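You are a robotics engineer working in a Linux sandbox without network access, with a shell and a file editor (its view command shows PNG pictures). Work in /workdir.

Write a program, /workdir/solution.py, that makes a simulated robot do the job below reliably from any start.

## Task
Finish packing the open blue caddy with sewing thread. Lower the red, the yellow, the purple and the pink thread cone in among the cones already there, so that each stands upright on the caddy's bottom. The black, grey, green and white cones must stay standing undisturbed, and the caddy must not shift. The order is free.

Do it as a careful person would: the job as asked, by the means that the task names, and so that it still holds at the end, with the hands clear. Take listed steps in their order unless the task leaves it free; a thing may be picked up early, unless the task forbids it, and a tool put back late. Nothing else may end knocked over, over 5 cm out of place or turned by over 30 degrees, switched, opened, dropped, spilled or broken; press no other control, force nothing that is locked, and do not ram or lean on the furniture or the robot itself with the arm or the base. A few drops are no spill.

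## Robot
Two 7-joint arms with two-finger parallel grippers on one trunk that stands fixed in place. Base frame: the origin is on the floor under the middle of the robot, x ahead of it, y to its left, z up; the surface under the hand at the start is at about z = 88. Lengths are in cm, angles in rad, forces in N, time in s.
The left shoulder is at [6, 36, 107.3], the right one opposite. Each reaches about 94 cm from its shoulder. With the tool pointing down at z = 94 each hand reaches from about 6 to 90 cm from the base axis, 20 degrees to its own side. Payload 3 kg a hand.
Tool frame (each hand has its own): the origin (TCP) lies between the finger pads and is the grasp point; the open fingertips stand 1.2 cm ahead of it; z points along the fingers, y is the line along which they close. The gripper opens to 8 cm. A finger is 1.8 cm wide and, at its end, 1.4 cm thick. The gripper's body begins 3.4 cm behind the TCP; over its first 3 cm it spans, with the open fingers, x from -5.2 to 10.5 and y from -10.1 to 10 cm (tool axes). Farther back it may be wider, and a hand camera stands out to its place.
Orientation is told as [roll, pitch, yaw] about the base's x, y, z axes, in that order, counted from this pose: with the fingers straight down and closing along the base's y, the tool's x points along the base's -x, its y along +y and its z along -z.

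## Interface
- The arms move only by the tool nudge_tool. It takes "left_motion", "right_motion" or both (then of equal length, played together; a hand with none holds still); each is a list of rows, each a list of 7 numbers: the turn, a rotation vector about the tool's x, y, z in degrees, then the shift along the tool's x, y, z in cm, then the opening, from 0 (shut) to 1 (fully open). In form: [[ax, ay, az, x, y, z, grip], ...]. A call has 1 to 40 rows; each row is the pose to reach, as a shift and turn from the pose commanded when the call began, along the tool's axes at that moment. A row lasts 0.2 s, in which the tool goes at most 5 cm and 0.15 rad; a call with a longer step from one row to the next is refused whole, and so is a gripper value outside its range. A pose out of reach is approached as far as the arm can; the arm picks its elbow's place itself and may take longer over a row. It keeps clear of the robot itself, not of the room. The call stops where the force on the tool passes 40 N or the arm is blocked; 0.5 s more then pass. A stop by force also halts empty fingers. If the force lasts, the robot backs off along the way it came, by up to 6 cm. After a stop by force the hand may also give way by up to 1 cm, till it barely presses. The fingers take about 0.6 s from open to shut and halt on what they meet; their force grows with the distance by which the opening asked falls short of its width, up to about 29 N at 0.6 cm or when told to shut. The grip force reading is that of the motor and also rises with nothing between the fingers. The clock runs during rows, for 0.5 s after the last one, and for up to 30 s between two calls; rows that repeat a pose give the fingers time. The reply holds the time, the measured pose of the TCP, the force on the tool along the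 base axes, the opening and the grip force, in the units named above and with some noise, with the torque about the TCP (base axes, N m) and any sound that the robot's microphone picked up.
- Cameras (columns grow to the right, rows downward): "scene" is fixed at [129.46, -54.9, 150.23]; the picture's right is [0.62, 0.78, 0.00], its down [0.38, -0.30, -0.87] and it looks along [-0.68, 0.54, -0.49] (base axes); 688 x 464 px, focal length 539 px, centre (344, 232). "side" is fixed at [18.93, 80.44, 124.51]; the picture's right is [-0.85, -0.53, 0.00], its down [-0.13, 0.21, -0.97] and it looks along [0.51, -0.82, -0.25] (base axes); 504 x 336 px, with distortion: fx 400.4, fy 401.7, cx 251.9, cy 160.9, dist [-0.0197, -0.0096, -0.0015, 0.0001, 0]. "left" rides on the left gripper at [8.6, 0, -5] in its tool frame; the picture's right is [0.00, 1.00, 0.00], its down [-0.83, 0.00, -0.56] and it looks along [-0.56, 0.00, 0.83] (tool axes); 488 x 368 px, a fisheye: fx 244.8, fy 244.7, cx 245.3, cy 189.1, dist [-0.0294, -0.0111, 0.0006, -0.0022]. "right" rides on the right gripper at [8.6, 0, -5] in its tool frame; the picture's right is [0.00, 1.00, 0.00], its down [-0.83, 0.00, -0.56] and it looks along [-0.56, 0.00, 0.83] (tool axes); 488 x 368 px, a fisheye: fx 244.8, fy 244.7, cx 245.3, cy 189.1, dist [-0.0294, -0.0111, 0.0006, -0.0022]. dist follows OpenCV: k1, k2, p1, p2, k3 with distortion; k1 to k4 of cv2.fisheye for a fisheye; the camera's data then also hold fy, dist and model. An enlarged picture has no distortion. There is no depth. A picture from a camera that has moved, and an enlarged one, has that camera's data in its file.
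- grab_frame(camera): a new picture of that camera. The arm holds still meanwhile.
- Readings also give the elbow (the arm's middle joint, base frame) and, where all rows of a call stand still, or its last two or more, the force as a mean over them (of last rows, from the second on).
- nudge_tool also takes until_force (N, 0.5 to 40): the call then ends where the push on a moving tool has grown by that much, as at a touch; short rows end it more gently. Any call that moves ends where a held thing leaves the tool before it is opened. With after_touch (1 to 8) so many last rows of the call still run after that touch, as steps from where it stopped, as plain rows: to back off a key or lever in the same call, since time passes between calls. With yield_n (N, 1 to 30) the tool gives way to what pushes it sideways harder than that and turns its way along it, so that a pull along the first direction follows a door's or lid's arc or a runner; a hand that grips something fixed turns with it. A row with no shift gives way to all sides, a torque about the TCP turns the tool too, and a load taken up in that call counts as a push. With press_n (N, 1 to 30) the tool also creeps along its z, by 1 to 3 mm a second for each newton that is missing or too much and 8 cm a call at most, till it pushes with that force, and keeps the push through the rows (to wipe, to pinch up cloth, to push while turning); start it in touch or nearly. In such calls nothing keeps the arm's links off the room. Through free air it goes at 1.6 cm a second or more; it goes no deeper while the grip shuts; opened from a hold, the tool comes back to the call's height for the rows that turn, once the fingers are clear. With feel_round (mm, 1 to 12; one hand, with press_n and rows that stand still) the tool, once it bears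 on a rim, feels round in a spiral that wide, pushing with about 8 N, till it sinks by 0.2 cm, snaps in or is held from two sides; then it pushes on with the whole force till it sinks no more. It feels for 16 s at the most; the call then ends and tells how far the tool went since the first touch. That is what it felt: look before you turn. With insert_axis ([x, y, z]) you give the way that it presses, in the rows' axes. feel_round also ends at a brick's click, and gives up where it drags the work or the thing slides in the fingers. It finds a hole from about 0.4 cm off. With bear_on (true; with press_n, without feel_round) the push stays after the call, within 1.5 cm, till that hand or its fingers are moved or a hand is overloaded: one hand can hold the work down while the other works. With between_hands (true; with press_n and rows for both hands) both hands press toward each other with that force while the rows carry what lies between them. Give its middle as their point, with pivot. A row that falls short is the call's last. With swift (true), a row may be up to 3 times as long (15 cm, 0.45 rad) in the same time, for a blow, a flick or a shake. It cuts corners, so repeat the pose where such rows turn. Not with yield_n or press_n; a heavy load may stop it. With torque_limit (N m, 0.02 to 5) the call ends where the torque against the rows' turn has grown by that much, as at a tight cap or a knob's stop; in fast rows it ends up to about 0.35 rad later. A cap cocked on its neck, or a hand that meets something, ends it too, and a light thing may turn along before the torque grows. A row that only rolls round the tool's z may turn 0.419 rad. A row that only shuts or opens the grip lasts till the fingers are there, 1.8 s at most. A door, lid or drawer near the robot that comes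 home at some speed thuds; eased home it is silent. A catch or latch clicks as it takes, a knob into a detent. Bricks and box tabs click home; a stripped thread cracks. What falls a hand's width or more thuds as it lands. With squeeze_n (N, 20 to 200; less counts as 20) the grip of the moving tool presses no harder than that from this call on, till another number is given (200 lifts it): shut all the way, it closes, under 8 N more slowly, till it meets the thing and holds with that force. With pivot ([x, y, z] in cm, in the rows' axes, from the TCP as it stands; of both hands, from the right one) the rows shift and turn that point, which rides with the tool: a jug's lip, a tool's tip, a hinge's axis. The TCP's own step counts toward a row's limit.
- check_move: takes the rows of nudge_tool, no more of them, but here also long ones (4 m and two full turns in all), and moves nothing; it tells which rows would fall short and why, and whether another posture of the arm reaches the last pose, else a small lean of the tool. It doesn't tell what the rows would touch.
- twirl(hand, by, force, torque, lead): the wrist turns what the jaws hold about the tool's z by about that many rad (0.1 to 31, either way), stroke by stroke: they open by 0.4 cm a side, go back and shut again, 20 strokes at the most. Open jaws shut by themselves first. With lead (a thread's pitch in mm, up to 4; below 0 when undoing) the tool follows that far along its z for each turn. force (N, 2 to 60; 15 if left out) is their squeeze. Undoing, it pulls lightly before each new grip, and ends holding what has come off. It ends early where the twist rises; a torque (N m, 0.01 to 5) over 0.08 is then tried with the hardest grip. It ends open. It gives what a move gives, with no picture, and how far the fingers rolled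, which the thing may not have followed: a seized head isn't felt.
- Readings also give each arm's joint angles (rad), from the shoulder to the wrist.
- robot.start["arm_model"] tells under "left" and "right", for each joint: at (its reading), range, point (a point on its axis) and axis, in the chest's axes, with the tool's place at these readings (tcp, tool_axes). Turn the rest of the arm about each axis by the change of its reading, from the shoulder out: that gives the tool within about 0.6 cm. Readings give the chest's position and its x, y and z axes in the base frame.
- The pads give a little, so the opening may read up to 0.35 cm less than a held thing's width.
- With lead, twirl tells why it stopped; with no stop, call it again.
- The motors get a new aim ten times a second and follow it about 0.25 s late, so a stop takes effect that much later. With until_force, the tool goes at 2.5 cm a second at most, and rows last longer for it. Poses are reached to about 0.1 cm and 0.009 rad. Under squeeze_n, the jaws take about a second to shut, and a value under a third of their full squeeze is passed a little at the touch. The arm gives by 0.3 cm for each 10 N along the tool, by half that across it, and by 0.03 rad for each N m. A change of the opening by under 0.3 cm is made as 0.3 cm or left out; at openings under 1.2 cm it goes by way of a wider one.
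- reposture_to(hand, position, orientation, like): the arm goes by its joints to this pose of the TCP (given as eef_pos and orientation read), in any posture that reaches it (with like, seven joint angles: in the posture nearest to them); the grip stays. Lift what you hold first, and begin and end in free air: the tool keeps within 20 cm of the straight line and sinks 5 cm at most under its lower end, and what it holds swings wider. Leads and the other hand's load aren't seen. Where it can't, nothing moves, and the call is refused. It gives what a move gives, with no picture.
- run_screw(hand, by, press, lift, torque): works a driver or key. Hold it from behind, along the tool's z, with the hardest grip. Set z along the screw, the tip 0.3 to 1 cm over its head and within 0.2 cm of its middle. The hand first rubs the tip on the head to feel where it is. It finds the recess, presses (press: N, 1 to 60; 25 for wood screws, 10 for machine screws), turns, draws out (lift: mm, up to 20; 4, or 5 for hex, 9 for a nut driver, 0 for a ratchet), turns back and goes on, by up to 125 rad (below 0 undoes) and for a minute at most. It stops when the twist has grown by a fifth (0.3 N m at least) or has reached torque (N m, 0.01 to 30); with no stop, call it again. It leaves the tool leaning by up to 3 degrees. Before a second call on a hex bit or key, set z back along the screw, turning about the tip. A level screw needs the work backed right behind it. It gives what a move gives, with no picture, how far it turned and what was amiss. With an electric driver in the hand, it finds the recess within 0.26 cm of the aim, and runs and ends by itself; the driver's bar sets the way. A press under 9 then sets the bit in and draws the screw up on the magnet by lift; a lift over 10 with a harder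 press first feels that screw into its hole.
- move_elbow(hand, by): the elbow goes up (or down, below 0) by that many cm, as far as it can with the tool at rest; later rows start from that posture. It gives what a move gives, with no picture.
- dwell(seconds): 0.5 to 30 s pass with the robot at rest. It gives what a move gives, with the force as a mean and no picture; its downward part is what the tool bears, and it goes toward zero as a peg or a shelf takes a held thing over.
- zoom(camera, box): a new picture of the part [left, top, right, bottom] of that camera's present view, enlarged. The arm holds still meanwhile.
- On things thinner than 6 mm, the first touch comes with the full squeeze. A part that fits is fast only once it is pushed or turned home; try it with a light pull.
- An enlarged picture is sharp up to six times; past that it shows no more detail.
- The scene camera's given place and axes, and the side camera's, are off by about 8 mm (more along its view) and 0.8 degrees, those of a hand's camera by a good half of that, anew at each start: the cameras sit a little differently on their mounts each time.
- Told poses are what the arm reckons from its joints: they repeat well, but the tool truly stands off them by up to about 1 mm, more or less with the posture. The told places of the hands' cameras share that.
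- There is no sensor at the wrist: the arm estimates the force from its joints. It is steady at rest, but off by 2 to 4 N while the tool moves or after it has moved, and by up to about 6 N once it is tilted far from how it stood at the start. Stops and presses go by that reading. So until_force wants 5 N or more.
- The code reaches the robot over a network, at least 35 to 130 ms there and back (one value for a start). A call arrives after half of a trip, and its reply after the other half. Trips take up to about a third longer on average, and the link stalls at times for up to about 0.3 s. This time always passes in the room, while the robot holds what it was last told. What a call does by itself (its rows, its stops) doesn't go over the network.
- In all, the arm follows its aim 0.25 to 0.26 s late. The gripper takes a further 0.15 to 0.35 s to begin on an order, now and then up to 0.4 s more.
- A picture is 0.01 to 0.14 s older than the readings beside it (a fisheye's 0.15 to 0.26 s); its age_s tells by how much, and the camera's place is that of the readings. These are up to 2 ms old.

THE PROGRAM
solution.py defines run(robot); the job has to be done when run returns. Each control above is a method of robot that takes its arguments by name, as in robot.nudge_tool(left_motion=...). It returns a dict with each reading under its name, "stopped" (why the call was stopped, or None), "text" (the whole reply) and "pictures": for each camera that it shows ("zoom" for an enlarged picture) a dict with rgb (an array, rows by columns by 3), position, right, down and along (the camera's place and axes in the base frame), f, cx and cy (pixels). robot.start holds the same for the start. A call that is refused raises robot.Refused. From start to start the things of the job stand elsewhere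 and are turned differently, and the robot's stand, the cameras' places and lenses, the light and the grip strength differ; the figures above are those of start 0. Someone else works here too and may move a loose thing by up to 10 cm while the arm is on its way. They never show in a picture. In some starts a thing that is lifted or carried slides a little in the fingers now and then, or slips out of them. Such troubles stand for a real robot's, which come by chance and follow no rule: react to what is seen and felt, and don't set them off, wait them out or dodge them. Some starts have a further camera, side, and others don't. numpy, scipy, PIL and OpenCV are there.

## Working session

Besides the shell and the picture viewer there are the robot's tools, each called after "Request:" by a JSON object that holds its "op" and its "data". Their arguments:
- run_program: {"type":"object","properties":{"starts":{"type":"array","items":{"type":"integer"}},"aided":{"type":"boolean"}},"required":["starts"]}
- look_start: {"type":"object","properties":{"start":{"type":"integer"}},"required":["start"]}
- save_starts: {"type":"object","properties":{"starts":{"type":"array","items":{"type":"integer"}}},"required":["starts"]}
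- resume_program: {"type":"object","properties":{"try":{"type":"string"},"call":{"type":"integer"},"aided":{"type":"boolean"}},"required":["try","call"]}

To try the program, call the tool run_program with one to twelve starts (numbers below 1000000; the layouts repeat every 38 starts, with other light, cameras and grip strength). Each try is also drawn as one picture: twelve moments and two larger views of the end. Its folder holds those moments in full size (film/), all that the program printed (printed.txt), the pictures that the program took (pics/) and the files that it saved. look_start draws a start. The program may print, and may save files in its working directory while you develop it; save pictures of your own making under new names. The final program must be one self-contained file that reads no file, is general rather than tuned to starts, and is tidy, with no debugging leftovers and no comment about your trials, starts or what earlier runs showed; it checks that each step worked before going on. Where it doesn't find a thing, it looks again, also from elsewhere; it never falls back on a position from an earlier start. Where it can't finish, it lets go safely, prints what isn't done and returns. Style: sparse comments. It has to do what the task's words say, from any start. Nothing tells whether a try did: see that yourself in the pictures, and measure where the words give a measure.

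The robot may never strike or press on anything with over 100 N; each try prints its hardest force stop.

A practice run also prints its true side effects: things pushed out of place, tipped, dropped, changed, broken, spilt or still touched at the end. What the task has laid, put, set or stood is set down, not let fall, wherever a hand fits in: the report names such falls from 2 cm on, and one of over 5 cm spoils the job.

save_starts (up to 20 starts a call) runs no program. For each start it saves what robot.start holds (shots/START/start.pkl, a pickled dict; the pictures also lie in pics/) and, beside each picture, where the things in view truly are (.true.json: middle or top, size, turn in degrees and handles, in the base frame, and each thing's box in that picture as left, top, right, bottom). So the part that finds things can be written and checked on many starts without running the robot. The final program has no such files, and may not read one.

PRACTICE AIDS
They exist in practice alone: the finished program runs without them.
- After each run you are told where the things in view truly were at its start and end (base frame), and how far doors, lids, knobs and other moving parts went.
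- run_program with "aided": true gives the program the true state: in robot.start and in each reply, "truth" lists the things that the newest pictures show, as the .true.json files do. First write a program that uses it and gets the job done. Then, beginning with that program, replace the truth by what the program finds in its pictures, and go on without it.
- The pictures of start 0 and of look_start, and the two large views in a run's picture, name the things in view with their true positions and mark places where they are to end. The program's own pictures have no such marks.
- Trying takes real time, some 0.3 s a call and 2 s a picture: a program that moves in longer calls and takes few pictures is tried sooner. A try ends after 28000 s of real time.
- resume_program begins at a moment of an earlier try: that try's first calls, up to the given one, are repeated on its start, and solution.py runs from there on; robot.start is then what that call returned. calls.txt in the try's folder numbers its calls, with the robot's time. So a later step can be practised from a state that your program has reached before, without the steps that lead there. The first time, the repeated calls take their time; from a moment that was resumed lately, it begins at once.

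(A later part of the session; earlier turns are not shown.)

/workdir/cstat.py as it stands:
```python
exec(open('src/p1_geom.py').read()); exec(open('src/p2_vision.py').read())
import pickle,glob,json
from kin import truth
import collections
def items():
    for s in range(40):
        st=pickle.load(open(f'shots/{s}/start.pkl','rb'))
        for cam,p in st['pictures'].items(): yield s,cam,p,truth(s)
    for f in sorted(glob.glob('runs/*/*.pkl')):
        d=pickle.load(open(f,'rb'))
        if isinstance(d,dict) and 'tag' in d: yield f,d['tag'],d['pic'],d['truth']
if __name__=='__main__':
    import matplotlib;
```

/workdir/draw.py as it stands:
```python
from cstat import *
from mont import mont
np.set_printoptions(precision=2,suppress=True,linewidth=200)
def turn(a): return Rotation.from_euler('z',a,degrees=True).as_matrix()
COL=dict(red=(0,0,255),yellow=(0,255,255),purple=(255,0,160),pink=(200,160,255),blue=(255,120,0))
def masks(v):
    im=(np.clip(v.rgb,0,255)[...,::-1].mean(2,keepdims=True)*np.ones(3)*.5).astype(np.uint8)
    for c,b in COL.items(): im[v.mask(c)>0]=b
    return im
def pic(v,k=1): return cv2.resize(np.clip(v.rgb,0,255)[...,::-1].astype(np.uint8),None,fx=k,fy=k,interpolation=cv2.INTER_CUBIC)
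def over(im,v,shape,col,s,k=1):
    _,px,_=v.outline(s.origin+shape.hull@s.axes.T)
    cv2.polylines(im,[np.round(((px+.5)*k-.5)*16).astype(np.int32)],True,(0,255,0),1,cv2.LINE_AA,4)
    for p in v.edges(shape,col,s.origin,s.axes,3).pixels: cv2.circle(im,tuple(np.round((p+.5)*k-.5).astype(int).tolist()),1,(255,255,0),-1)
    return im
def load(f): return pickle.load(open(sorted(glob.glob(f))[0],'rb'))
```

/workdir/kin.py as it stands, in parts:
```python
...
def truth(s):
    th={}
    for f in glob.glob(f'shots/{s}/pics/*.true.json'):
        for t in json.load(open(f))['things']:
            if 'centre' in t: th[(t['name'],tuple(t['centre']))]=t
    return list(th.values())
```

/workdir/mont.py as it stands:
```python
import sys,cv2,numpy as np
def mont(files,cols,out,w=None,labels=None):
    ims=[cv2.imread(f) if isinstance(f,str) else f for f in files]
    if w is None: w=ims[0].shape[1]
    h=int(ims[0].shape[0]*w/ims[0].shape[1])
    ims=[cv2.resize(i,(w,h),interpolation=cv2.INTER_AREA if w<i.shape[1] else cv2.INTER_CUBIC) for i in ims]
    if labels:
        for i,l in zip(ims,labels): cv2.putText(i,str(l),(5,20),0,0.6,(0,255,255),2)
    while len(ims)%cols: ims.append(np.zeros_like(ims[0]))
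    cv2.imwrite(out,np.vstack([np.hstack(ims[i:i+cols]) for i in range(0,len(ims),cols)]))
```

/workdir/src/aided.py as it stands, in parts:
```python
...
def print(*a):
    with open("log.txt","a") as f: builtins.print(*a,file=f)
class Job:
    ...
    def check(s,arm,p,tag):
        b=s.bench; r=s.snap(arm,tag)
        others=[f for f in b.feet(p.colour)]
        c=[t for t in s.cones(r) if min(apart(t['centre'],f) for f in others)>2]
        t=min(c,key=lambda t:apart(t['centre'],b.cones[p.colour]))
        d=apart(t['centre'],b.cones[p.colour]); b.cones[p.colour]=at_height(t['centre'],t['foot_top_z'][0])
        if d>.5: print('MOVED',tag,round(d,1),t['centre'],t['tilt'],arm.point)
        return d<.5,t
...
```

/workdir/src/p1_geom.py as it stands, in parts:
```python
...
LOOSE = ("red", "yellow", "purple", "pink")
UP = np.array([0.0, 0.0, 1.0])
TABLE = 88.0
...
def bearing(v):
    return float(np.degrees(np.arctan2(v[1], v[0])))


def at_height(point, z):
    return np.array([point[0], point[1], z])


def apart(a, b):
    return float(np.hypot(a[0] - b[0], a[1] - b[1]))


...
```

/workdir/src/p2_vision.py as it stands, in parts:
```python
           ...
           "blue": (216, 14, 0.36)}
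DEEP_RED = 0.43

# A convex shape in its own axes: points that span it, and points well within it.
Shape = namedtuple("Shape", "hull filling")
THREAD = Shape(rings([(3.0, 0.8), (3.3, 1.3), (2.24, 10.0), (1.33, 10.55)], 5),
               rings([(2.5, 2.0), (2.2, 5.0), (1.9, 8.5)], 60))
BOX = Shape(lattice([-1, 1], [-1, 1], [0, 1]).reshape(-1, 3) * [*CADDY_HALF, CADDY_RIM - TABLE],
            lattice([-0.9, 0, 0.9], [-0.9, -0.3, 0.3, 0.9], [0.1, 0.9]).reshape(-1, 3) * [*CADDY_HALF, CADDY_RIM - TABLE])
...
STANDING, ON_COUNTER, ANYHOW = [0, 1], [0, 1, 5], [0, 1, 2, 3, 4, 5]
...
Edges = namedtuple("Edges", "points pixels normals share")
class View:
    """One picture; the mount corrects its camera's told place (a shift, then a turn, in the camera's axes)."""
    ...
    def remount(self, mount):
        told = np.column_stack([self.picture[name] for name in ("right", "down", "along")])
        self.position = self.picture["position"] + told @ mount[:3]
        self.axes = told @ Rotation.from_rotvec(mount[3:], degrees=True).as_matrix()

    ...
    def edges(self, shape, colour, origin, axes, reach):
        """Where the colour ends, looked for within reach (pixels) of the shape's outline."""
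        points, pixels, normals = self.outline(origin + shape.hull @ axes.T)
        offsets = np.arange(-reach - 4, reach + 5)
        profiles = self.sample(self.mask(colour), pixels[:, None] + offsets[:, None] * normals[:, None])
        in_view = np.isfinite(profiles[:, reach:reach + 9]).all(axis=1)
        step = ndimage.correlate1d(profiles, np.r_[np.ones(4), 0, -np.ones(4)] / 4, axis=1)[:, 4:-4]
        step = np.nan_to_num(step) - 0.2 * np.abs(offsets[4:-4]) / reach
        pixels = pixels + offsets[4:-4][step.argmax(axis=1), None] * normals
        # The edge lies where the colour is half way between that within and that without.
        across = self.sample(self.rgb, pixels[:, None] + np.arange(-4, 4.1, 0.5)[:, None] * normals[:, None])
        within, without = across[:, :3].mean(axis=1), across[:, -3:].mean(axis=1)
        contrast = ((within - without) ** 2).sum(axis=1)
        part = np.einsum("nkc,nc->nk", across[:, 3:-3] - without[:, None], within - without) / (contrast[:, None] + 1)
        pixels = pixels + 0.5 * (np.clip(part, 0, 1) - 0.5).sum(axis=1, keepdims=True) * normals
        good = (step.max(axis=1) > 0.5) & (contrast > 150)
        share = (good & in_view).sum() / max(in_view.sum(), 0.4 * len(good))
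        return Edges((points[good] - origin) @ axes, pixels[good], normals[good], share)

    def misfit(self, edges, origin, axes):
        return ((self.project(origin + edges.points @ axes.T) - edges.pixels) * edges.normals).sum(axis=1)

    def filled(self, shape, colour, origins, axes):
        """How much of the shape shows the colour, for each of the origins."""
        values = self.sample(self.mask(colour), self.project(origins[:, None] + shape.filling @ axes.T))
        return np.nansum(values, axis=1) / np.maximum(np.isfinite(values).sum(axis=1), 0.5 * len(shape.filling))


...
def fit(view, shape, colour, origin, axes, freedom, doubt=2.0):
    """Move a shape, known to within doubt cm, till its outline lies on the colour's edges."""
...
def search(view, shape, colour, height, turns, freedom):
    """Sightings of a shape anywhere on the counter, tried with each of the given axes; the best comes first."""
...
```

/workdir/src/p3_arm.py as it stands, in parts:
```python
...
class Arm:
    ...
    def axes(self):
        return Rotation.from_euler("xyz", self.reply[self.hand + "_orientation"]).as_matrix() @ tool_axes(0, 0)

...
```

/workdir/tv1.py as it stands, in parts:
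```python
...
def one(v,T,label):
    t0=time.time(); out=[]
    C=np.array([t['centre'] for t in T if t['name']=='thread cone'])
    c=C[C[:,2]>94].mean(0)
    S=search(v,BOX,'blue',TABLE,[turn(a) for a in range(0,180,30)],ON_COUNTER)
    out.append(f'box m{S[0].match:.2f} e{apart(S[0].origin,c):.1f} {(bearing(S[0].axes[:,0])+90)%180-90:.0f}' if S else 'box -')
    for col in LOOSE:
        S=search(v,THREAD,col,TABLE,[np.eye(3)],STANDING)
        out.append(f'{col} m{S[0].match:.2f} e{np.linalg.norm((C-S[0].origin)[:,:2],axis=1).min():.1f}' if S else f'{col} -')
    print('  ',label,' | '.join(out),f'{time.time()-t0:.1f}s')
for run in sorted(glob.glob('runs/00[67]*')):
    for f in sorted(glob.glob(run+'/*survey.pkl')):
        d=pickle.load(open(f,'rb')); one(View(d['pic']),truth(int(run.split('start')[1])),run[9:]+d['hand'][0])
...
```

```bash
cd /workdir && cat > tv2.py <<'E'
from draw import *
import time,sys
runs=sorted(glob.glob('runs/00[67]*'))
data=[]
for run in runs:
    s=int(run.split('start')[1]); C=np.array([t['centre'] for t in truth(s) if t['name']=='thread cone']); c=at_height(C[C[:,2]>94].mean(0),TABLE)
    obs=[]
    for f in sorted(glob.glob(run+'/*calib.pkl'))+sorted(glob.glob(run+'/*survey.pkl')):
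        d=pickle.load(open(f,'rb')); v=View(d['pic'])
        a=fit(v,BOX,'blue',c,np.eye(3),ON_COUNTER,3); b=fit(v,BOX,'blue',a.origin,a.axes,ANYHOW,1)
        e=v.edges(BOX,'blue',b.origin,b.axes,3)
        print(run[9:],d['hand'][0],f'{a.match:.2f} {b.match:.2f}',(b.origin-c),len(e.points),f'{np.std(v.misfit(e,b.origin,b.axes)):.2f}')
        obs.append((d['hand']=='right',v,e))
    data.append((c,obs))
def res(p):
    out=[]
    for i,(c,obs) in enumerate(data):
        m=p[5+14*i:5+14*i+14].reshape(2,7)
        for h,v,e in obs:
            v.remount(m[int(h),:6]); P=e.points.copy(); t=P[:,2]/10
            P[:,0]*=1+(p[0]*t+p[3]*(1-t))/11; P[:,1]*=1+(p[1]*t+p[4]*(1-t))/15; P[:,2]*=1+p[2]/10
            out.append(v.misfit(e._replace(points=P),c,np.eye(3))+m[int(h),6])
        out.append((m/[.3,.3,.3,.3,.3,.3,.3]).ravel()*2)
    return np.concatenate(out)
r=least_squares(res,np.zeros(5+14*len(data)),loss='soft_l1',f_scale=.7)
print('dims',r.x[:5]); print(r.x[5:].reshape(-1,7)); print(np.percentile(np.abs(r.fun),[50,90,99]))
E
python3 tv2.py
```

```text
start2 l 0.45 0.83 [ 1.03 -0.09 -0.89] 111 1.02
start2 l 0.71 0.88 [ 0.39 -0.98 -0.58] 116 1.04
start2 l 0.46 0.93 [-0.19 -0.32 -0.93] 113 0.58
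start2 r 0.58 0.71 [ 0.44  0.31 -0.46] 102 1.17
start2 r 0.81 0.88 [ 0.11  0.06 -0.1 ] 111 1.09
start2 r 0.93 0.92 [ 0.16 -0.28 -0.06] 116 0.94
start2 l 0.83 0.88 [ 1.56 -0.67 -1.04] 104 0.59
start2 r 0.65 0.65 [ 0.78  1.06 -0.62] 80 0.60
start6 l 0.53 0.96 [ 0.   -0.33 -1.1 ] 119 0.88
start6 l 0.54 0.96 [-0.33 -0.05 -0.78] 115 0.34
start6 l 0.49 0.96 [ 0.11  0.26 -0.71] 115 0.27
start6 r 0.53 0.93 [ 0.5  -0.57 -1.  ] 120 0.92
start6 r 0.53 0.99 [ 0.62  0.17 -0.86] 119 0.26
start6 r 0.48 0.95 [ 0.24  0.68 -0.72] 114 0.30
start6 l 0.44 0.66 [ 0.54 -1.35 -1.44] 83 0.78
start6 r 0.40 0.72 [ 0.82  0.1  -1.25] 95 1.05
start11 l 0.58 0.78 [ 0.58  0.12 -0.57] 109 1.14
start11 l 0.81 0.94 [ 0.58 -0.38 -0.37] 114 0.48
start11 l 0.94 0.95 [ 0.2  -0.55 -0.1 ] 114 0.26
start11 r 0.81 0.98 [ 0.11 -0.45  0.39] 120 0.79
start11 r 0.67 0.96 [ 0.48 -0.18  0.42] 115 0.27
start11 r 0.53 0.97 [-0.11  0.27  0.63] 117 0.42
start11 l 0.72 0.72 [-0.08 -0.13 -0.28] 89 0.81
start11 r 0.53 0.70 [0.52 0.4  0.61] 94 1.08
start13 l 0.64 0.77 [ 0.28 -0.61 -0.53] 105 1.07
start13 l 0.57 0.93 [-0.44  0.13 -0.77] 115 0.64
start13 l 0.64 0.97 [ 0.44  0.88 -0.38] 119 0.71
start13 r 0.67 0.85 [ 1.18 -0.46 -0.46] 120 1.19
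start13 r 0.83 0.95 [ 0.54  0.88 -0.38] 114 0.60
start13 r 0.48 0.96 [-0.57  0.55 -0.61] 118 0.60
start13 l 0.74 0.76 [ 0.74 -1.49 -0.22] 92 0.48
start13 r 0.74 0.82 [ 1.47  0.19 -0.74] 102 0.83
start27 l 0.62 0.83 [ 0.46 -0.69 -0.45] 108 0.98
start27 l 0.91 0.93 [-0.4  -0.66 -0.33] 115 0.60
start27 l 0.64 0.97 [-0.32  0.24 -0.38] 117 0.55
start27 r 0.44 0.77 [ 0.9  -0.42 -0.81] 109 1.46
start27 r 0.71 0.97 [ 0.6   0.16 -0.5 ] 116 0.34
start27 r 0.66 0.94 [ 0.15  0.28 -0.4 ] 114 0.37
start27 l 0.87 0.87 [ 1.22 -0.84 -0.42] 105 0.70
start27 r 0.78 0.85 [ 0.51 -0.22 -0.57] 105 0.70
start28 l 0.45 0.86 [ 1.31 -0.24 -1.33] 115 1.23
start28 l 0.53 0.95 [ 0.18 -0.71 -1.15] 115 0.65
start28 l 0.46 0.92 [ 0.19 -0.1  -1.35] 114 0.59
start28 r 0.42 0.77 [ 0.59 -0.38 -0.83] 107 1.16
start28 r 0.60 0.93 [ 0.6   0.1  -0.72] 114 0.61
start28 r 0.54 0.94 [ 0.39  0.4  -0.44] 114 0.60
start28 l 0.53 0.83 [ 1.94 -0.91 -1.67] 105 0.75
start28 r 0.56 0.70 [ 0.38  0.15 -1.21] 87 0.70
dims [-0.17 -0.22 -0.13 -0.55 -0.41]
[[-0.32 -0.   -0.51  0.22  0.06 -0.11  0.41]
 [-0.37  0.1   0.36  0.03  0.25 -0.11  0.09]
 [ 0.32 -0.64 -0.31 -1.48  0.   -0.04  0.26]
 [ 0.52 -0.08 -0.22 -0.75  0.23 -0.46 -0.01]
 [-0.51  0.25  0.31  0.05  0.25 -0.22  0.17]
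 [ 0.49 -0.09  1.12  0.11 -0.17 -0.76 -0.02]
 [ 0.52  0.36 -0.03  0.21  0.24  0.56  0.45]
 [ 0.55 -0.45 -0.07 -0.05  0.14 -0.06 -0.14]
 [ 0.36 -0.41 -0.31 -0.15 -0.01  0.05  1.1 ]
 [ 0.33  0.19 -0.03 -0.16  0.18  0.1   0.56]
 [ 0.02  0.3  -0.7   0.33 -0.21  0.13 -0.01]
 [ 0.13  0.41 -0.06 -0.13  0.39  0.11  0.51]]
[0.46 1.63 3.4 ]
```

```bash
cd /workdir && cat > /tmp/r.py <<'E'
import sys; sys.path.insert(0,'/workdir')
from draw import *
print(collections.Counter((tuple(t['size']),t['yaw']) for s in range(40) for t in truth(s) if t['name']=='room caddy'))
ims=[]
for f in ['006_start2/003','006_start2/005','007_start28/005','007_start28/006']:
    d=load('runs/'+f+'*.pkl'); v=View(d['pic']); c=at_height([t for t in d['truth'] if t['name']=='room caddy' and 'top' in t][0]['top'],TABLE)
    a=fit(v,BOX,'blue',c,np.eye(3),ON_COUNTER,3); b=fit(v,BOX,'blue',a.origin,a.axes,ANYHOW,1)
    ims.append(over(pic(v,3),v,BOX,'blue',b,3)[120:920,250:1250])
mont(ims,2,'v/m.png')
E
python3 /tmp/r.py
```

```text
Counter({((30.0, 22.0, 10.0), -90.0): 37})
```

View /workdir/v/m.png

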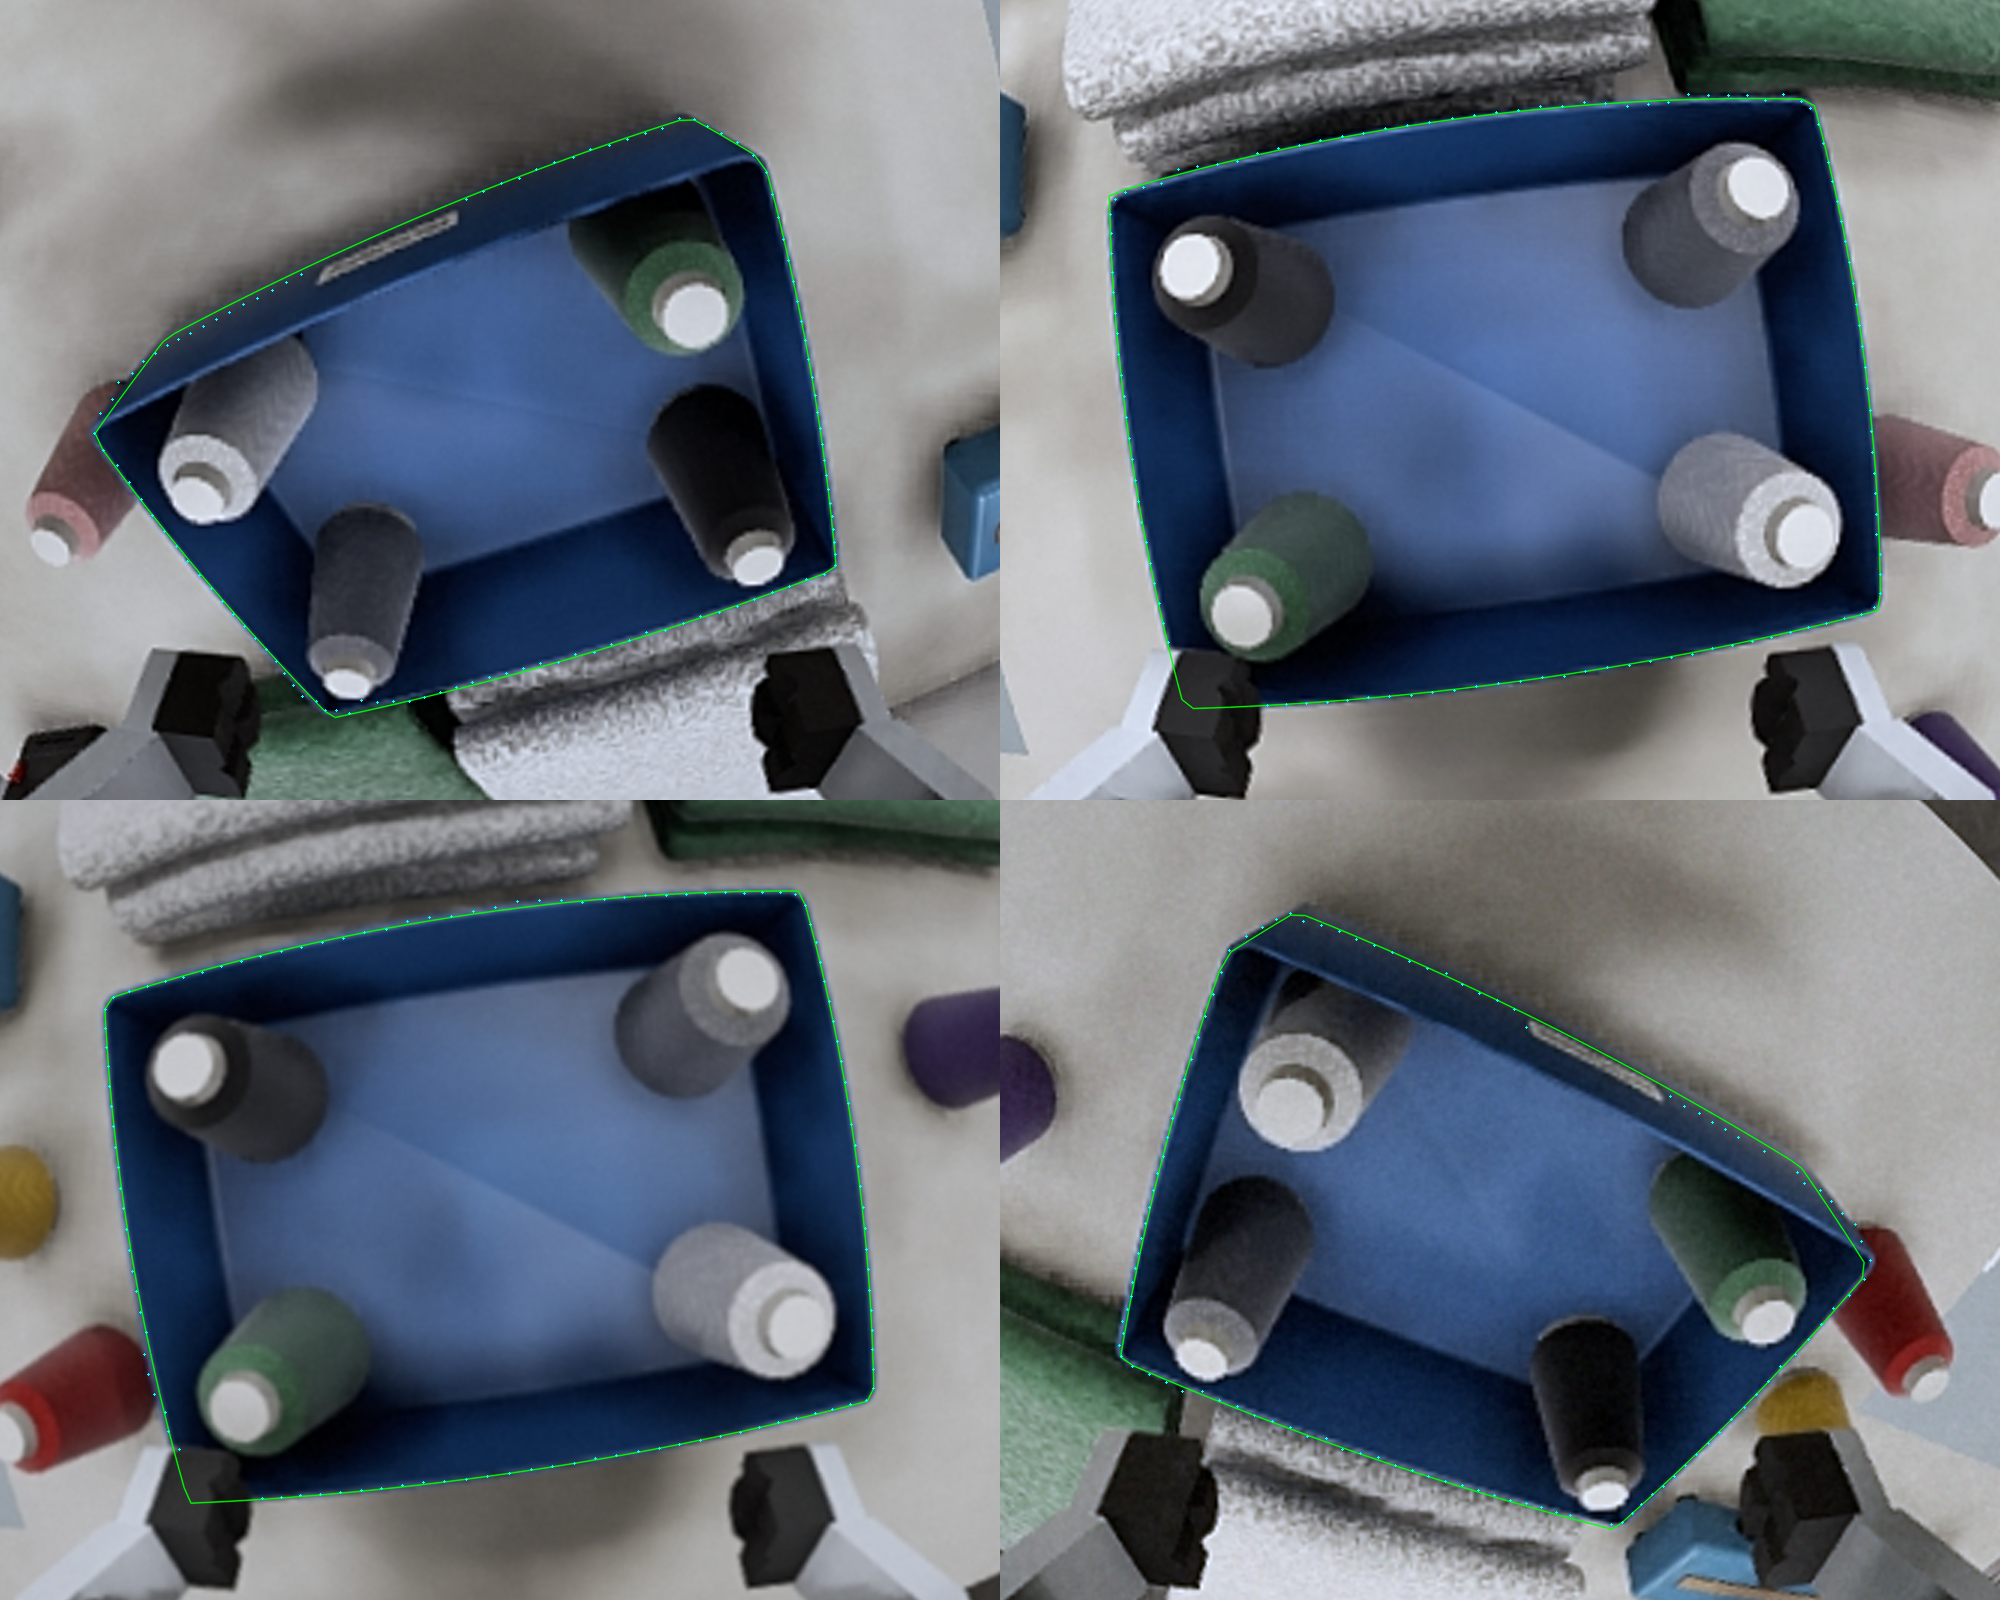

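```bash
cd /workdir && python3 - <<'E'
s=open('src/p2_vision.py').read()
s=s.replace('''        within, without = across[:, :3]''','''        across = across - (1 - LUM[colour]) * across.mean(axis=2, keepdims=True)
        within, without = across[:, :3]''')
s=s.replace("(contrast > 150)","(contrast > 60)")
s=s.replace("DEEP_RED = 0.43\n","DEEP_RED = 0.43\nLUM = dict(red=1,pink=1,yellow=1,purple=1,blue=0)\n")
open('src/p2_vision.py','w').write(s)
E
cat > tv3.py <<'E'
from draw import *
import time,sys
LUM.update({c:float(sys.argv[1]) for c in LOOSE}); LUM['blue']=float(sys.argv[2]); WC=float(sys.argv[3])
runs=sorted(glob.glob('runs/00[67]*'))
E=collections.defaultdict(list)
for run in runs:
    s=int(run.split('start')[1]); C=np.array([t['centre'] for t in truth(s) if t['name']=='thread cone']); c=at_height(C[C[:,2]>94].mean(0),TABLE)
    D=[pickle.load(open(f,'rb')) for f in sorted(glob.glob(run+'/*.pkl'))]
    V=[(int(d['hand']=='right'),View(d['pic'])) for d in D if d['tag'] in('survey','calib')]
    P={'blue':c+[.5,.5,0]}
    for col in LOOSE:
        P[col]=max((S[0].match/np.linalg.norm(S[0].origin-v.position),tuple(S[0].origin)) for h,v in V[:2] for S in [search(v,THREAD,col,TABLE,[np.eye(3)],STANDING)] if S)[1]
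    names=list(P); x=np.r_[np.zeros(17),np.array([P[n][:2] for n in names]).ravel()]
    def pose(x,i): return np.r_[x[17+2*i:19+2*i],TABLE],turn(x[16]*(i==0))
    for it in range(2):
        obs=[]
        for h,v in V:
            v.remount(x[6*h:6*h+6])
            for i,n in enumerate(names):
                sh=BOX if i==0 else THREAD
                b=fit(v,sh,n,*pose(x,i),ANYHOW if i==0 else [0,1,2],2 if it==0 else .7)
                if b.match<.6 or np.linalg.norm(b.origin-v.position)>60: continue
                e=v.edges(sh,n,b.origin,b.axes,3)
                k=(e.points[:,2]>9.9) if i==0 else (e.points[:,2]<9.9)
                k&=np.abs(v.misfit(e,b.origin,b.axes))<2
                obs.append((h,v,i,Edges(e.points[k],e.pixels[k],e.normals[k],0)))
        def res(x):
            out=[]
            for h,v in V: v.remount(x[6*h:6*h+6])
            for h,v,i,e in obs: out.append((v.misfit(e,*pose(x,i))+x[12+2*h+(i>0)])*(WC if i else 1))
            return np.concatenate(out)
        def full(x):
            r=res(x); r=np.sign(r)*np.sqrt(np.log1p((r/.7)**2))*.7
            return np.r_[r,x[:12]*3,x[12:16]*2]
        r=least_squares(full,x); x=r.x
    print(run[9:],len(obs),x[:6],x[6:12],x[12:16],'caddy',pose(x,0)[0][:2]-c[:2],f'{x[16]:.2f}','res',np.percentile(np.abs(res(x)),[50,90]))
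    for d in D:
        if d['tag'] not in('above','near','around','held','shut','packed'): continue
        h=int(d['hand']=='right'); v=View(d['pic'],x[6*h:6*h+6])
        if d['tag']=='packed':
            b=fit(v,BOX,'blue',*pose(x,0),ON_COUNTER,1); E['packed'].append(np.r_[(b.origin-c)[:2],bearing(b.axes[:,0]),b.match]); continue
        t=min([t for t in d['truth'] if t['name']=='thread cone'],key=lambda t:apart(t['centre'],d['point'])+abs(t['centre'][2]-d['point'][2]+3)*(d['tag']=='held'))
        foot=at_height(t['centre'],t['foot_top_z'][0])
        col=max(LOOSE,key=lambda n:v.filled(THREAD,n,foot[None],np.eye(3))[0]+.2*(n=='red'))
        if d['tag'] in('held','shut'):
            b=fit(v,THREAD,col,foot+[.3,.3,.3],np.eye(3),[0,1,2,3,4],1); e=b.origin+5.75*b.axes[:,2]-foot-5.75*UP
            E[d['tag']].append(np.r_[e@d['axes'][:,1],e@np.cross(d['axes'][:,1],UP),e[2],b.match,np.degrees(np.arcsin(b.axes[:,2]@np.cross(d['axes'][:,1],UP))),np.degrees(np.arccos(b.axes[2,2]))-t['tilt']])
        else:
            b=fit(v,THREAD,col,foot+[.5,.5,0],np.eye(3),STANDING,1.5); e=b.origin-foot
            E[d['tag']].append(np.r_[e@d['axes'][:,1],e@np.cross(d['axes'][:,1],UP),0,b.match])
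for k,l in E.items():
    l=np.array(l); print(k,len(l),'mean',l.mean(0),'std',l.std(0),'max',np.abs(l).max(0)[:3],'minmatch',l[:,3].min().round(2))
E
(python3 tv3.py 1 0 0.5 > /tmp/a1 &  python3 tv3.py 0.3 0 0.5 > /tmp/a2; wait); cat /tmp/a1 /tmp/a2
```

```text
start2 22 [-0.23 -0.01 -0.77  0.09 -0.12 -0.1 ] [-0.24  0.3   0.06  0.12  0.09 -0.09] [0.47 0.15 0.33 0.  ] caddy [-0.01 -0.06] 0.05 res [0.18 0.64]
start6 30 [ 0.12  0.09 -0.46 -0.49  0.16 -0.03] [ 0.62  0.31 -0.75 -0.45  0.22 -0.4 ] [-0.07  0.08  1.34  0.23] caddy [-0.14 -0.01] -0.06 res [0.27 0.79]
start11 29 [-0.56  0.16  0.08 -0.35  0.3  -0.14] [ 0.43 -0.03  0.73  0.04 -0.01 -0.67] [0.53 0.11 0.7  0.1 ] caddy [ 0.03 -0.1 ] -0.02 res [0.19 0.61]
start13 20 [ 0.28  0.38 -0.35  0.04  0.47  0.92] [ 0.64 -0.21 -0.46  0.23  0.09  0.06] [1.1  0.21 0.4  0.16] caddy [-0.   -0.07] -0.31 res [0.29 0.82]
start27 24 [ 0.5  -0.21 -0.3  -0.1  -0.28  0.08] [ 0.24  0.65 -0.26  0.38  0.29  0.31] [0.8  0.1  0.74 0.18] caddy [-0.1  -0.13] -0.05 res [0.24 0.77]
start28 24 [-0.1   0.32 -1.09  0.16 -0.04  0.11] [ 0.07  0.36 -0.17 -0.26  0.47 -0.08] [ 0.55 -0.01  0.31  0.18] caddy [ 0.09 -0.03] 0.23 res [0.21 0.63]
above 25 mean [-0.01 -0.03  0.    0.78] std [0.16 0.16 0.   0.2 ] max [0.51 0.49 0.  ] minmatch 0.0
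near 25 mean [-0.02 -0.12  0.    0.72] std [0.11 0.19 0.   0.07] max [0.32 0.7  0.  ] minmatch 0.58
around 25 mean [-0.01 -0.19  0.    0.67] std [0.12 0.17 0.   0.09] max [0.4  0.57 0.  ] minmatch 0.52
shut 25 mean [-0.01 -0.24  0.31  0.86 -0.31  0.66] std [0.1  0.12 0.12 0.06 0.78 0.54] max [0.33 0.45 0.55] minmatch 0.67
held 24 mean [-0.   -0.27  0.34  0.85 -0.11  0.28] std [0.11 0.13 0.16 0.05 0.48 0.52] max [0.36 0.45 0.66] minmatch 0.7
packed 24 mean [-0.03 -0.02  0.08  0.9 ] std [0.09 0.14 0.16 0.11] max [0.19 0.37 0.64] minmatch 0.55
start2 22 [-0.3  -0.01 -0.75  0.11 -0.01 -0.1 ] [-0.26  0.29  0.1   0.14  0.1  -0.09] [ 0.41 -0.04  0.18 -0.2 ] caddy [-0.01 -0.06] 0.08 res [0.15 0.54]
start6 28 [ 0.09  0.02 -0.41 -0.56  0.25  0.02] [ 0.64  0.3  -0.66 -0.4   0.17 -0.33] [-0.22 -0.06  1.06  0.09] caddy [-0.12 -0.01] -0.12 res [0.23 0.71]
start11 29 [-0.56  0.15  0.11 -0.34  0.32 -0.14] [ 0.45 -0.04  0.75  0.06 -0.04 -0.67] [ 0.42 -0.05  0.59 -0.  ] caddy [ 0.04 -0.1 ] -0.02 res [0.16 0.49]
start13 20 [ 0.22  0.33 -0.35  0.    0.58  0.89] [ 0.63 -0.25 -0.42  0.19  0.1   0.07] [1.08 0.06 0.25 0.  ] caddy [ 0.01 -0.07] -0.29 res [0.26 0.72]
start27 24 [ 0.5  -0.23 -0.28 -0.09 -0.28  0.1 ] [ 0.31  0.63 -0.24  0.38  0.2   0.34] [ 0.72 -0.02  0.64  0.04] caddy [-0.08 -0.13] -0.07 res [0.2  0.65]
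start28 24 [-0.1   0.28 -1.05  0.13 -0.02  0.13] [ 0.04  0.33 -0.15 -0.29  0.51 -0.05] [ 0.44 -0.1   0.21  0.09] caddy [ 0.11 -0.02] 0.21 res [0.19 0.58]
above 25 mean [-0.01 -0.01  0.    0.8 ] std [0.15 0.14 0.   0.21] max [0.51 0.49 0.  ] minmatch 0.0
near 25 mean [-0.03 -0.12  0.    0.75] std [0.11 0.18 0.   0.06] max [0.35 0.67 0.  ] minmatch 0.6
around 25 mean [-0.01 -0.18  0.    0.7 ] std [0.1  0.17 0.   0.09] max [0.32 0.55 0.  ] minmatch 0.49
shut 25 mean [-0.02 -0.23  0.28  0.86 -0.32  0.58] std [0.1  0.12 0.12 0.06 0.61 0.4 ] max [0.36 0.44 0.47] minmatch 0.71
held 24 mean [-0.01 -0.26  0.31  0.86 -0.08  0.37] std [0.11 0.13 0.15 0.06 0.73 0.57] max [0.39 0.48 0.59] minmatch 0.72
packed 24 mean [-0.02 -0.03  0.07  0.92] std [0.09 0.13 0.15 0.07] max [0.18 0.35 0.43] minmatch 0.69
```

```bash
cd /workdir && cat > tv4.py <<'E'
from draw import *
LUM.update({c:.3 for c in LOOSE})
runs=sorted(glob.glob('runs/00[67]*'))
obs=[];VV=[]
for j,run in enumerate(runs):
    for f in sorted(glob.glob(run+'/*.pkl')):
        d=pickle.load(open(f,'rb'))
        if d['tag'] in('held','shut','lost'): continue
        v=View(d['pic']); h=2*j+int(d['hand']=='right'); VV.append((h,v))
        for t in d['truth']:
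            if t['name']!='thread cone' or t['tilt']>0 or t['foot_top_z'][0]>88.2: continue
            foot=at_height(t['centre'],88)
            if np.linalg.norm(foot-v.position)>50: continue
            col=max(LOOSE,key=lambda n:v.filled(THREAD,n,foot[None],np.eye(3))[0]+.2*(n=='red'))
            a=fit(v,THREAD,col,foot,np.eye(3),[0,1,2],1.5); b=fit(v,THREAD,col,a.origin,np.eye(3),[0,1,2,3,4],.3)
            if b.match<.6: continue
            e=v.edges(THREAD,col,b.origin,b.axes,3); k=(np.abs(v.misfit(e,b.origin,b.axes))<2.5)&(e.points[:,2]<10.05)
            obs.append((h,v,foot,Edges(e.points[k],e.pixels[k],e.normals[k],0)))
Z=np.array([.8,1.3,4,7,10.]); n=len(runs)*2
def res(x):
    m=x[8:].reshape(n,6); out=[]
    for h,v in VV: v.remount(m[h])
    for h,v,foot,e in obs:
        P=e.points.copy(); r=np.hypot(P[:,0],P[:,1]); z=P[:,2].copy()
        P[:,:2]*=(1+np.interp(z,Z,x[:5])/r)[:,None]; P[:,2]+=np.interp(z,Z[[0,1,4]],x[5:8])
        out.append(v.misfit(e._replace(points=P),foot,np.eye(3)))
    return np.r_[np.concatenate(out),x[8:]*2,x[:8]]
r=least_squares(res,np.zeros(8+6*n),loss='soft_l1',f_scale=.6,max_nfev=12)
print(len(obs),'dr',r.x[:5],'dz',r.x[5:8]); print(r.x[8:].reshape(-1,12)); print(np.percentile(np.abs(r.fun),[50,90,99]))
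pickle.dump({run:r.x[8:].reshape(-1,2,6)[j] for j,run in enumerate(runs)},open('true_mounts.pk','wb'))
E
time python3 tv4.py
```

```text
200 dr [0.29 0.03 0.03 0.03 0.03] dz [ 0.2  -0.24 -0.01]
[[-0.33 -0.08 -0.51  0.18  0.09  0.01 -0.33  0.15  0.23  0.03  0.09 -0.13]
 [ 0.07  0.21 -0.18 -0.05  0.33 -0.19  0.53  0.12 -0.37 -0.4   0.26 -0.47]
 [-0.36  0.12  0.18 -0.27  0.21 -0.14  0.49 -0.13  0.9  -0.02 -0.05 -0.66]
 [ 0.35  0.25 -0.31 -0.12  0.52  0.34  0.59 -0.33 -0.24  0.09  0.18 -0.26]
 [ 0.43 -0.31 -0.1   0.02 -0.16  0.15  0.39  0.29  0.1   0.04  0.18  0.25]
 [-0.01 -0.12 -1.07 -0.37 -0.07  0.09  0.18  0.44 -0.04 -0.14  0.24  0.15]]
[0.49 1.55 6.27]
real	0m40.835s
user	0m41.785s
sys	0m1.749s
```

```bash
cd /workdir && sed -i 's/rings(\[(3.0, 0.8), (3.3, 1.3), (2.24, 10.0), (1.33, 10.55)\], 5)/rings([(3.33, 1.03), (2.27, 10.0), (1.33, 10.55)], 5)/' src/p2_vision.py && (python3 tv3.py .3 0 1 > /tmp/a1 &  python3 tv3.py 0.3 0 0.5 > /tmp/a2; wait); cat /tmp/a1 /tmp/a2; python3 tv4.py
```

```text
start2 22 [-0.29 -0.   -0.7   0.14  0.01 -0.04] [-0.27  0.28  0.15  0.17  0.11 -0.1 ] [ 0.27 -0.23  0.02 -0.41] caddy [ 0.   -0.06] 0.05 res [0.25 0.67]
start6 28 [ 0.16  0.06 -0.34 -0.42  0.2  -0.01] [ 0.64  0.23 -0.62 -0.46  0.16 -0.37] [-0.42 -0.27  0.86 -0.13] caddy [-0.1  -0.01] -0.11 res [0.36 0.88]
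start11 29 [-0.54  0.15  0.2  -0.29  0.32 -0.15] [ 0.47 -0.04  0.88  0.12 -0.07 -0.71] [ 0.16 -0.31  0.15 -0.26] caddy [ 0.05 -0.1 ] -0.01 res [0.24 0.67]
start13 20 [ 0.21  0.35 -0.36  0.07  0.68  0.9 ] [ 0.63 -0.16 -0.33  0.36  0.08  0.06] [ 1.11 -0.1  -0.02 -0.3 ] caddy [ 0.02 -0.07] -0.30 res [0.34 1.11]
start27 24 [ 0.55 -0.21 -0.23 -0.05 -0.32  0.08] [ 0.31  0.65 -0.23  0.41  0.16  0.31] [ 0.57 -0.23  0.64 -0.22] caddy [-0.09 -0.14] -0.08 res [0.28 0.95]
start28 24 [-0.12  0.26 -1.02  0.12  0.02  0.19] [ 0.02  0.29 -0.08 -0.33  0.5   0.05] [ 0.34 -0.36 -0.03 -0.13] caddy [ 0.11 -0.01] 0.15 res [0.28 0.85]
above 25 mean [-0.    0.04  0.    0.82] std [0.15 0.13 0.   0.21] max [0.51 0.49 0.  ] minmatch 0.0
near 25 mean [-0.02  0.01  0.    0.81] std [0.11 0.17 0.   0.07] max [0.34 0.6  0.  ] minmatch 0.59
around 25 mean [-0.01 -0.03  0.    0.71] std [0.1  0.21 0.   0.12] max [0.32 0.51 0.  ] minmatch 0.49
shut 25 mean [-0.01 -0.09  0.24  0.87 -0.49  0.73] std [0.1  0.11 0.12 0.05 0.64 0.34] max [0.36 0.35 0.45] minmatch 0.74
held 24 mean [-0.01 -0.13  0.26  0.86 -0.4   0.59] std [0.11 0.13 0.14 0.06 1.   0.73] max [0.39 0.42 0.5 ] minmatch 0.74
packed 24 mean [-0.02 -0.04  0.05  0.92] std [0.09 0.11 0.14 0.06] max [0.19 0.3  0.32] minmatch 0.7
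start2 22 [-0.29 -0.04 -0.72  0.1  -0.   -0.04] [-0.29  0.27  0.16  0.15  0.14 -0.1 ] [ 0.3  -0.21 -0.   -0.38] caddy [ 0.01 -0.07] 0.05 res [0.15 0.45]
start6 28 [ 0.13 -0.01 -0.33 -0.53  0.22  0.01] [ 0.6   0.26 -0.57 -0.41  0.2  -0.36] [-0.45 -0.26  0.73 -0.12] caddy [-0.1  -0.01] -0.10 res [0.21 0.67]
start11 29 [-0.55  0.13  0.19 -0.31  0.31 -0.14] [ 0.43 -0.03  0.86  0.14 -0.02 -0.71] [ 0.15 -0.29  0.19 -0.24] caddy [ 0.05 -0.1 ] 0.00 res [0.15 0.43]
start13 20 [ 0.24  0.32 -0.3   0.02  0.59  0.86] [ 0.61 -0.26 -0.33  0.24  0.11  0.02] [ 0.91 -0.11 -0.06 -0.25] caddy [ 0.02 -0.07] -0.26 res [0.23 0.68]
start27 24 [ 0.5  -0.28 -0.23 -0.12 -0.26  0.09] [ 0.29  0.61 -0.15  0.42  0.21  0.31] [ 0.53 -0.2   0.33 -0.19] caddy [-0.06 -0.14] -0.05 res [0.19 0.63]
start28 24 [-0.09  0.25 -0.98  0.14 -0.03  0.14] [ 0.04  0.29 -0.09 -0.32  0.49 -0.02] [ 0.21 -0.31 -0.04 -0.11] caddy [ 0.12 -0.02] 0.18 res [0.17 0.57]
above 25 mean [-0.01  0.04  0.    0.82] std [0.15 0.13 0.   0.21] max [0.51 0.49 0.  ] minmatch 0.0
near 25 mean [-0.03  0.    0.    0.82] std [0.1  0.16 0.   0.06] max [0.32 0.49 0.  ] minmatch 0.59
around 25 mean [-0.02 -0.05  0.    0.73] std [0.1  0.17 0.   0.11] max [0.32 0.42 0.  ] minmatch 0.55
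shut 25 mean [-0.02 -0.1   0.21  0.88 -0.51  0.75] std [0.09 0.11 0.11 0.05 0.68 0.36] max [0.34 0.27 0.4 ] minmatch 0.74
held 24 mean [-0.01 -0.13  0.24  0.86 -0.43  0.61] std [0.1  0.14 0.13 0.06 1.01 0.74] max [0.37 0.45 0.45] minmatch 0.74
packed 24 mean [-0.   -0.04  0.03  0.93] std [0.09 0.12 0.1  0.06] max [0.16 0.36 0.22] minmatch 0.7
200 dr [-0.07  0.11  0.07  0.04  0.01] dz [ 0.73 -0.82 -0.04]
[[-0.34 -0.06 -0.52  0.23  0.11  0.01 -0.36  0.16  0.25  0.08  0.17 -0.18]
 [ 0.05  0.19 -0.17 -0.1   0.37 -0.23  0.53 -0.01 -0.37 -0.68  0.3  -0.48]
 [-0.37  0.01  0.19 -0.48  0.24 -0.14  0.5  -0.16  0.9  -0.1  -0.09 -0.68]
 [ 0.27  0.24 -0.3  -0.07  0.76  0.52  0.59 -0.38 -0.24 -0.    0.19 -0.28]
 [ 0.47 -0.33 -0.09 -0.02 -0.27  0.12  0.39  0.31  0.11  0.1   0.2   0.25]
 [-0.01 -0.32 -1.08 -0.81 -0.08  0.12  0.16  0.44 -0.01 -0.14  0.29  0.16]]
[0.47 1.48 6.34]
```

```bash
cd /workdir && cat > /tmp/r.py <<'E'
import sys; sys.path.insert(0,'/workdir')
from draw import *
LUM.update({c:.3 for c in LOOSE})
M=pickle.load(open('true_mounts.pk','rb'))
ims=[]
for f in ['006_start2/010','006_start2/012','007_start28/012','007_start28/018','007_start13/012','007_start13/028','007_start13/030','007_start27/024']:
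    d=load('runs/'+f+'*.pkl'); v=View(d['pic'],M['runs/'+f[:-4]][int(d['hand']=='right')])
    t=min([t for t in d['truth'] if t['name']=='thread cone'],key=lambda t:apart(t['centre'],d['point']))
    foot=at_height(t['centre'],t['foot_top_z'][0])
    col=max(LOOSE,key=lambda n:v.filled(THREAD,n,foot[None],np.eye(3))[0]+.2*(n=='red'))
    b=fit(v,THREAD,col,foot,np.eye(3),[0,1,2,3,4],1); print(f,col,b.origin-foot,b.axes[:,2],b.match)
    ims.append(over(pic(v,2.5),v,THREAD,col,b,2.5)[:,370:860])
mont(ims,4,'v/m.png')
E
python3 /tmp/r.py
```

```text
006_start2/010 red [-0.   -0.02 -0.01] [-0.01  0.    1.  ] 0.8916666666666666
006_start2/012 red [-0.11  0.01  0.08] [ 0.01 -0.    1.  ] 0.8749999999999999
007_start28/012 yellow [ 0.01 -0.02  0.09] [-0.01  0.01  1.  ] 0.9916666666666667
007_start28/018 purple [-0.01 -0.05 -0.01] [0.   0.01 1.  ] 0.7416666666666667
007_start13/012 purple [0.04 0.03 0.02] [-0.02 -0.    1.  ] 0.8999999999999999
007_start13/028 pink [ 0.01  0.01 -0.07] [ 0. -0.  1.] 0.8416666666666667
007_start13/030 pink [0.03 0.08 0.03] [-0.02  0.    1.  ] 0.875
007_start27/024 pink [ 0.02  0.   -0.04] [-0.02  0.    1.  ] 0.8833333333333333
```

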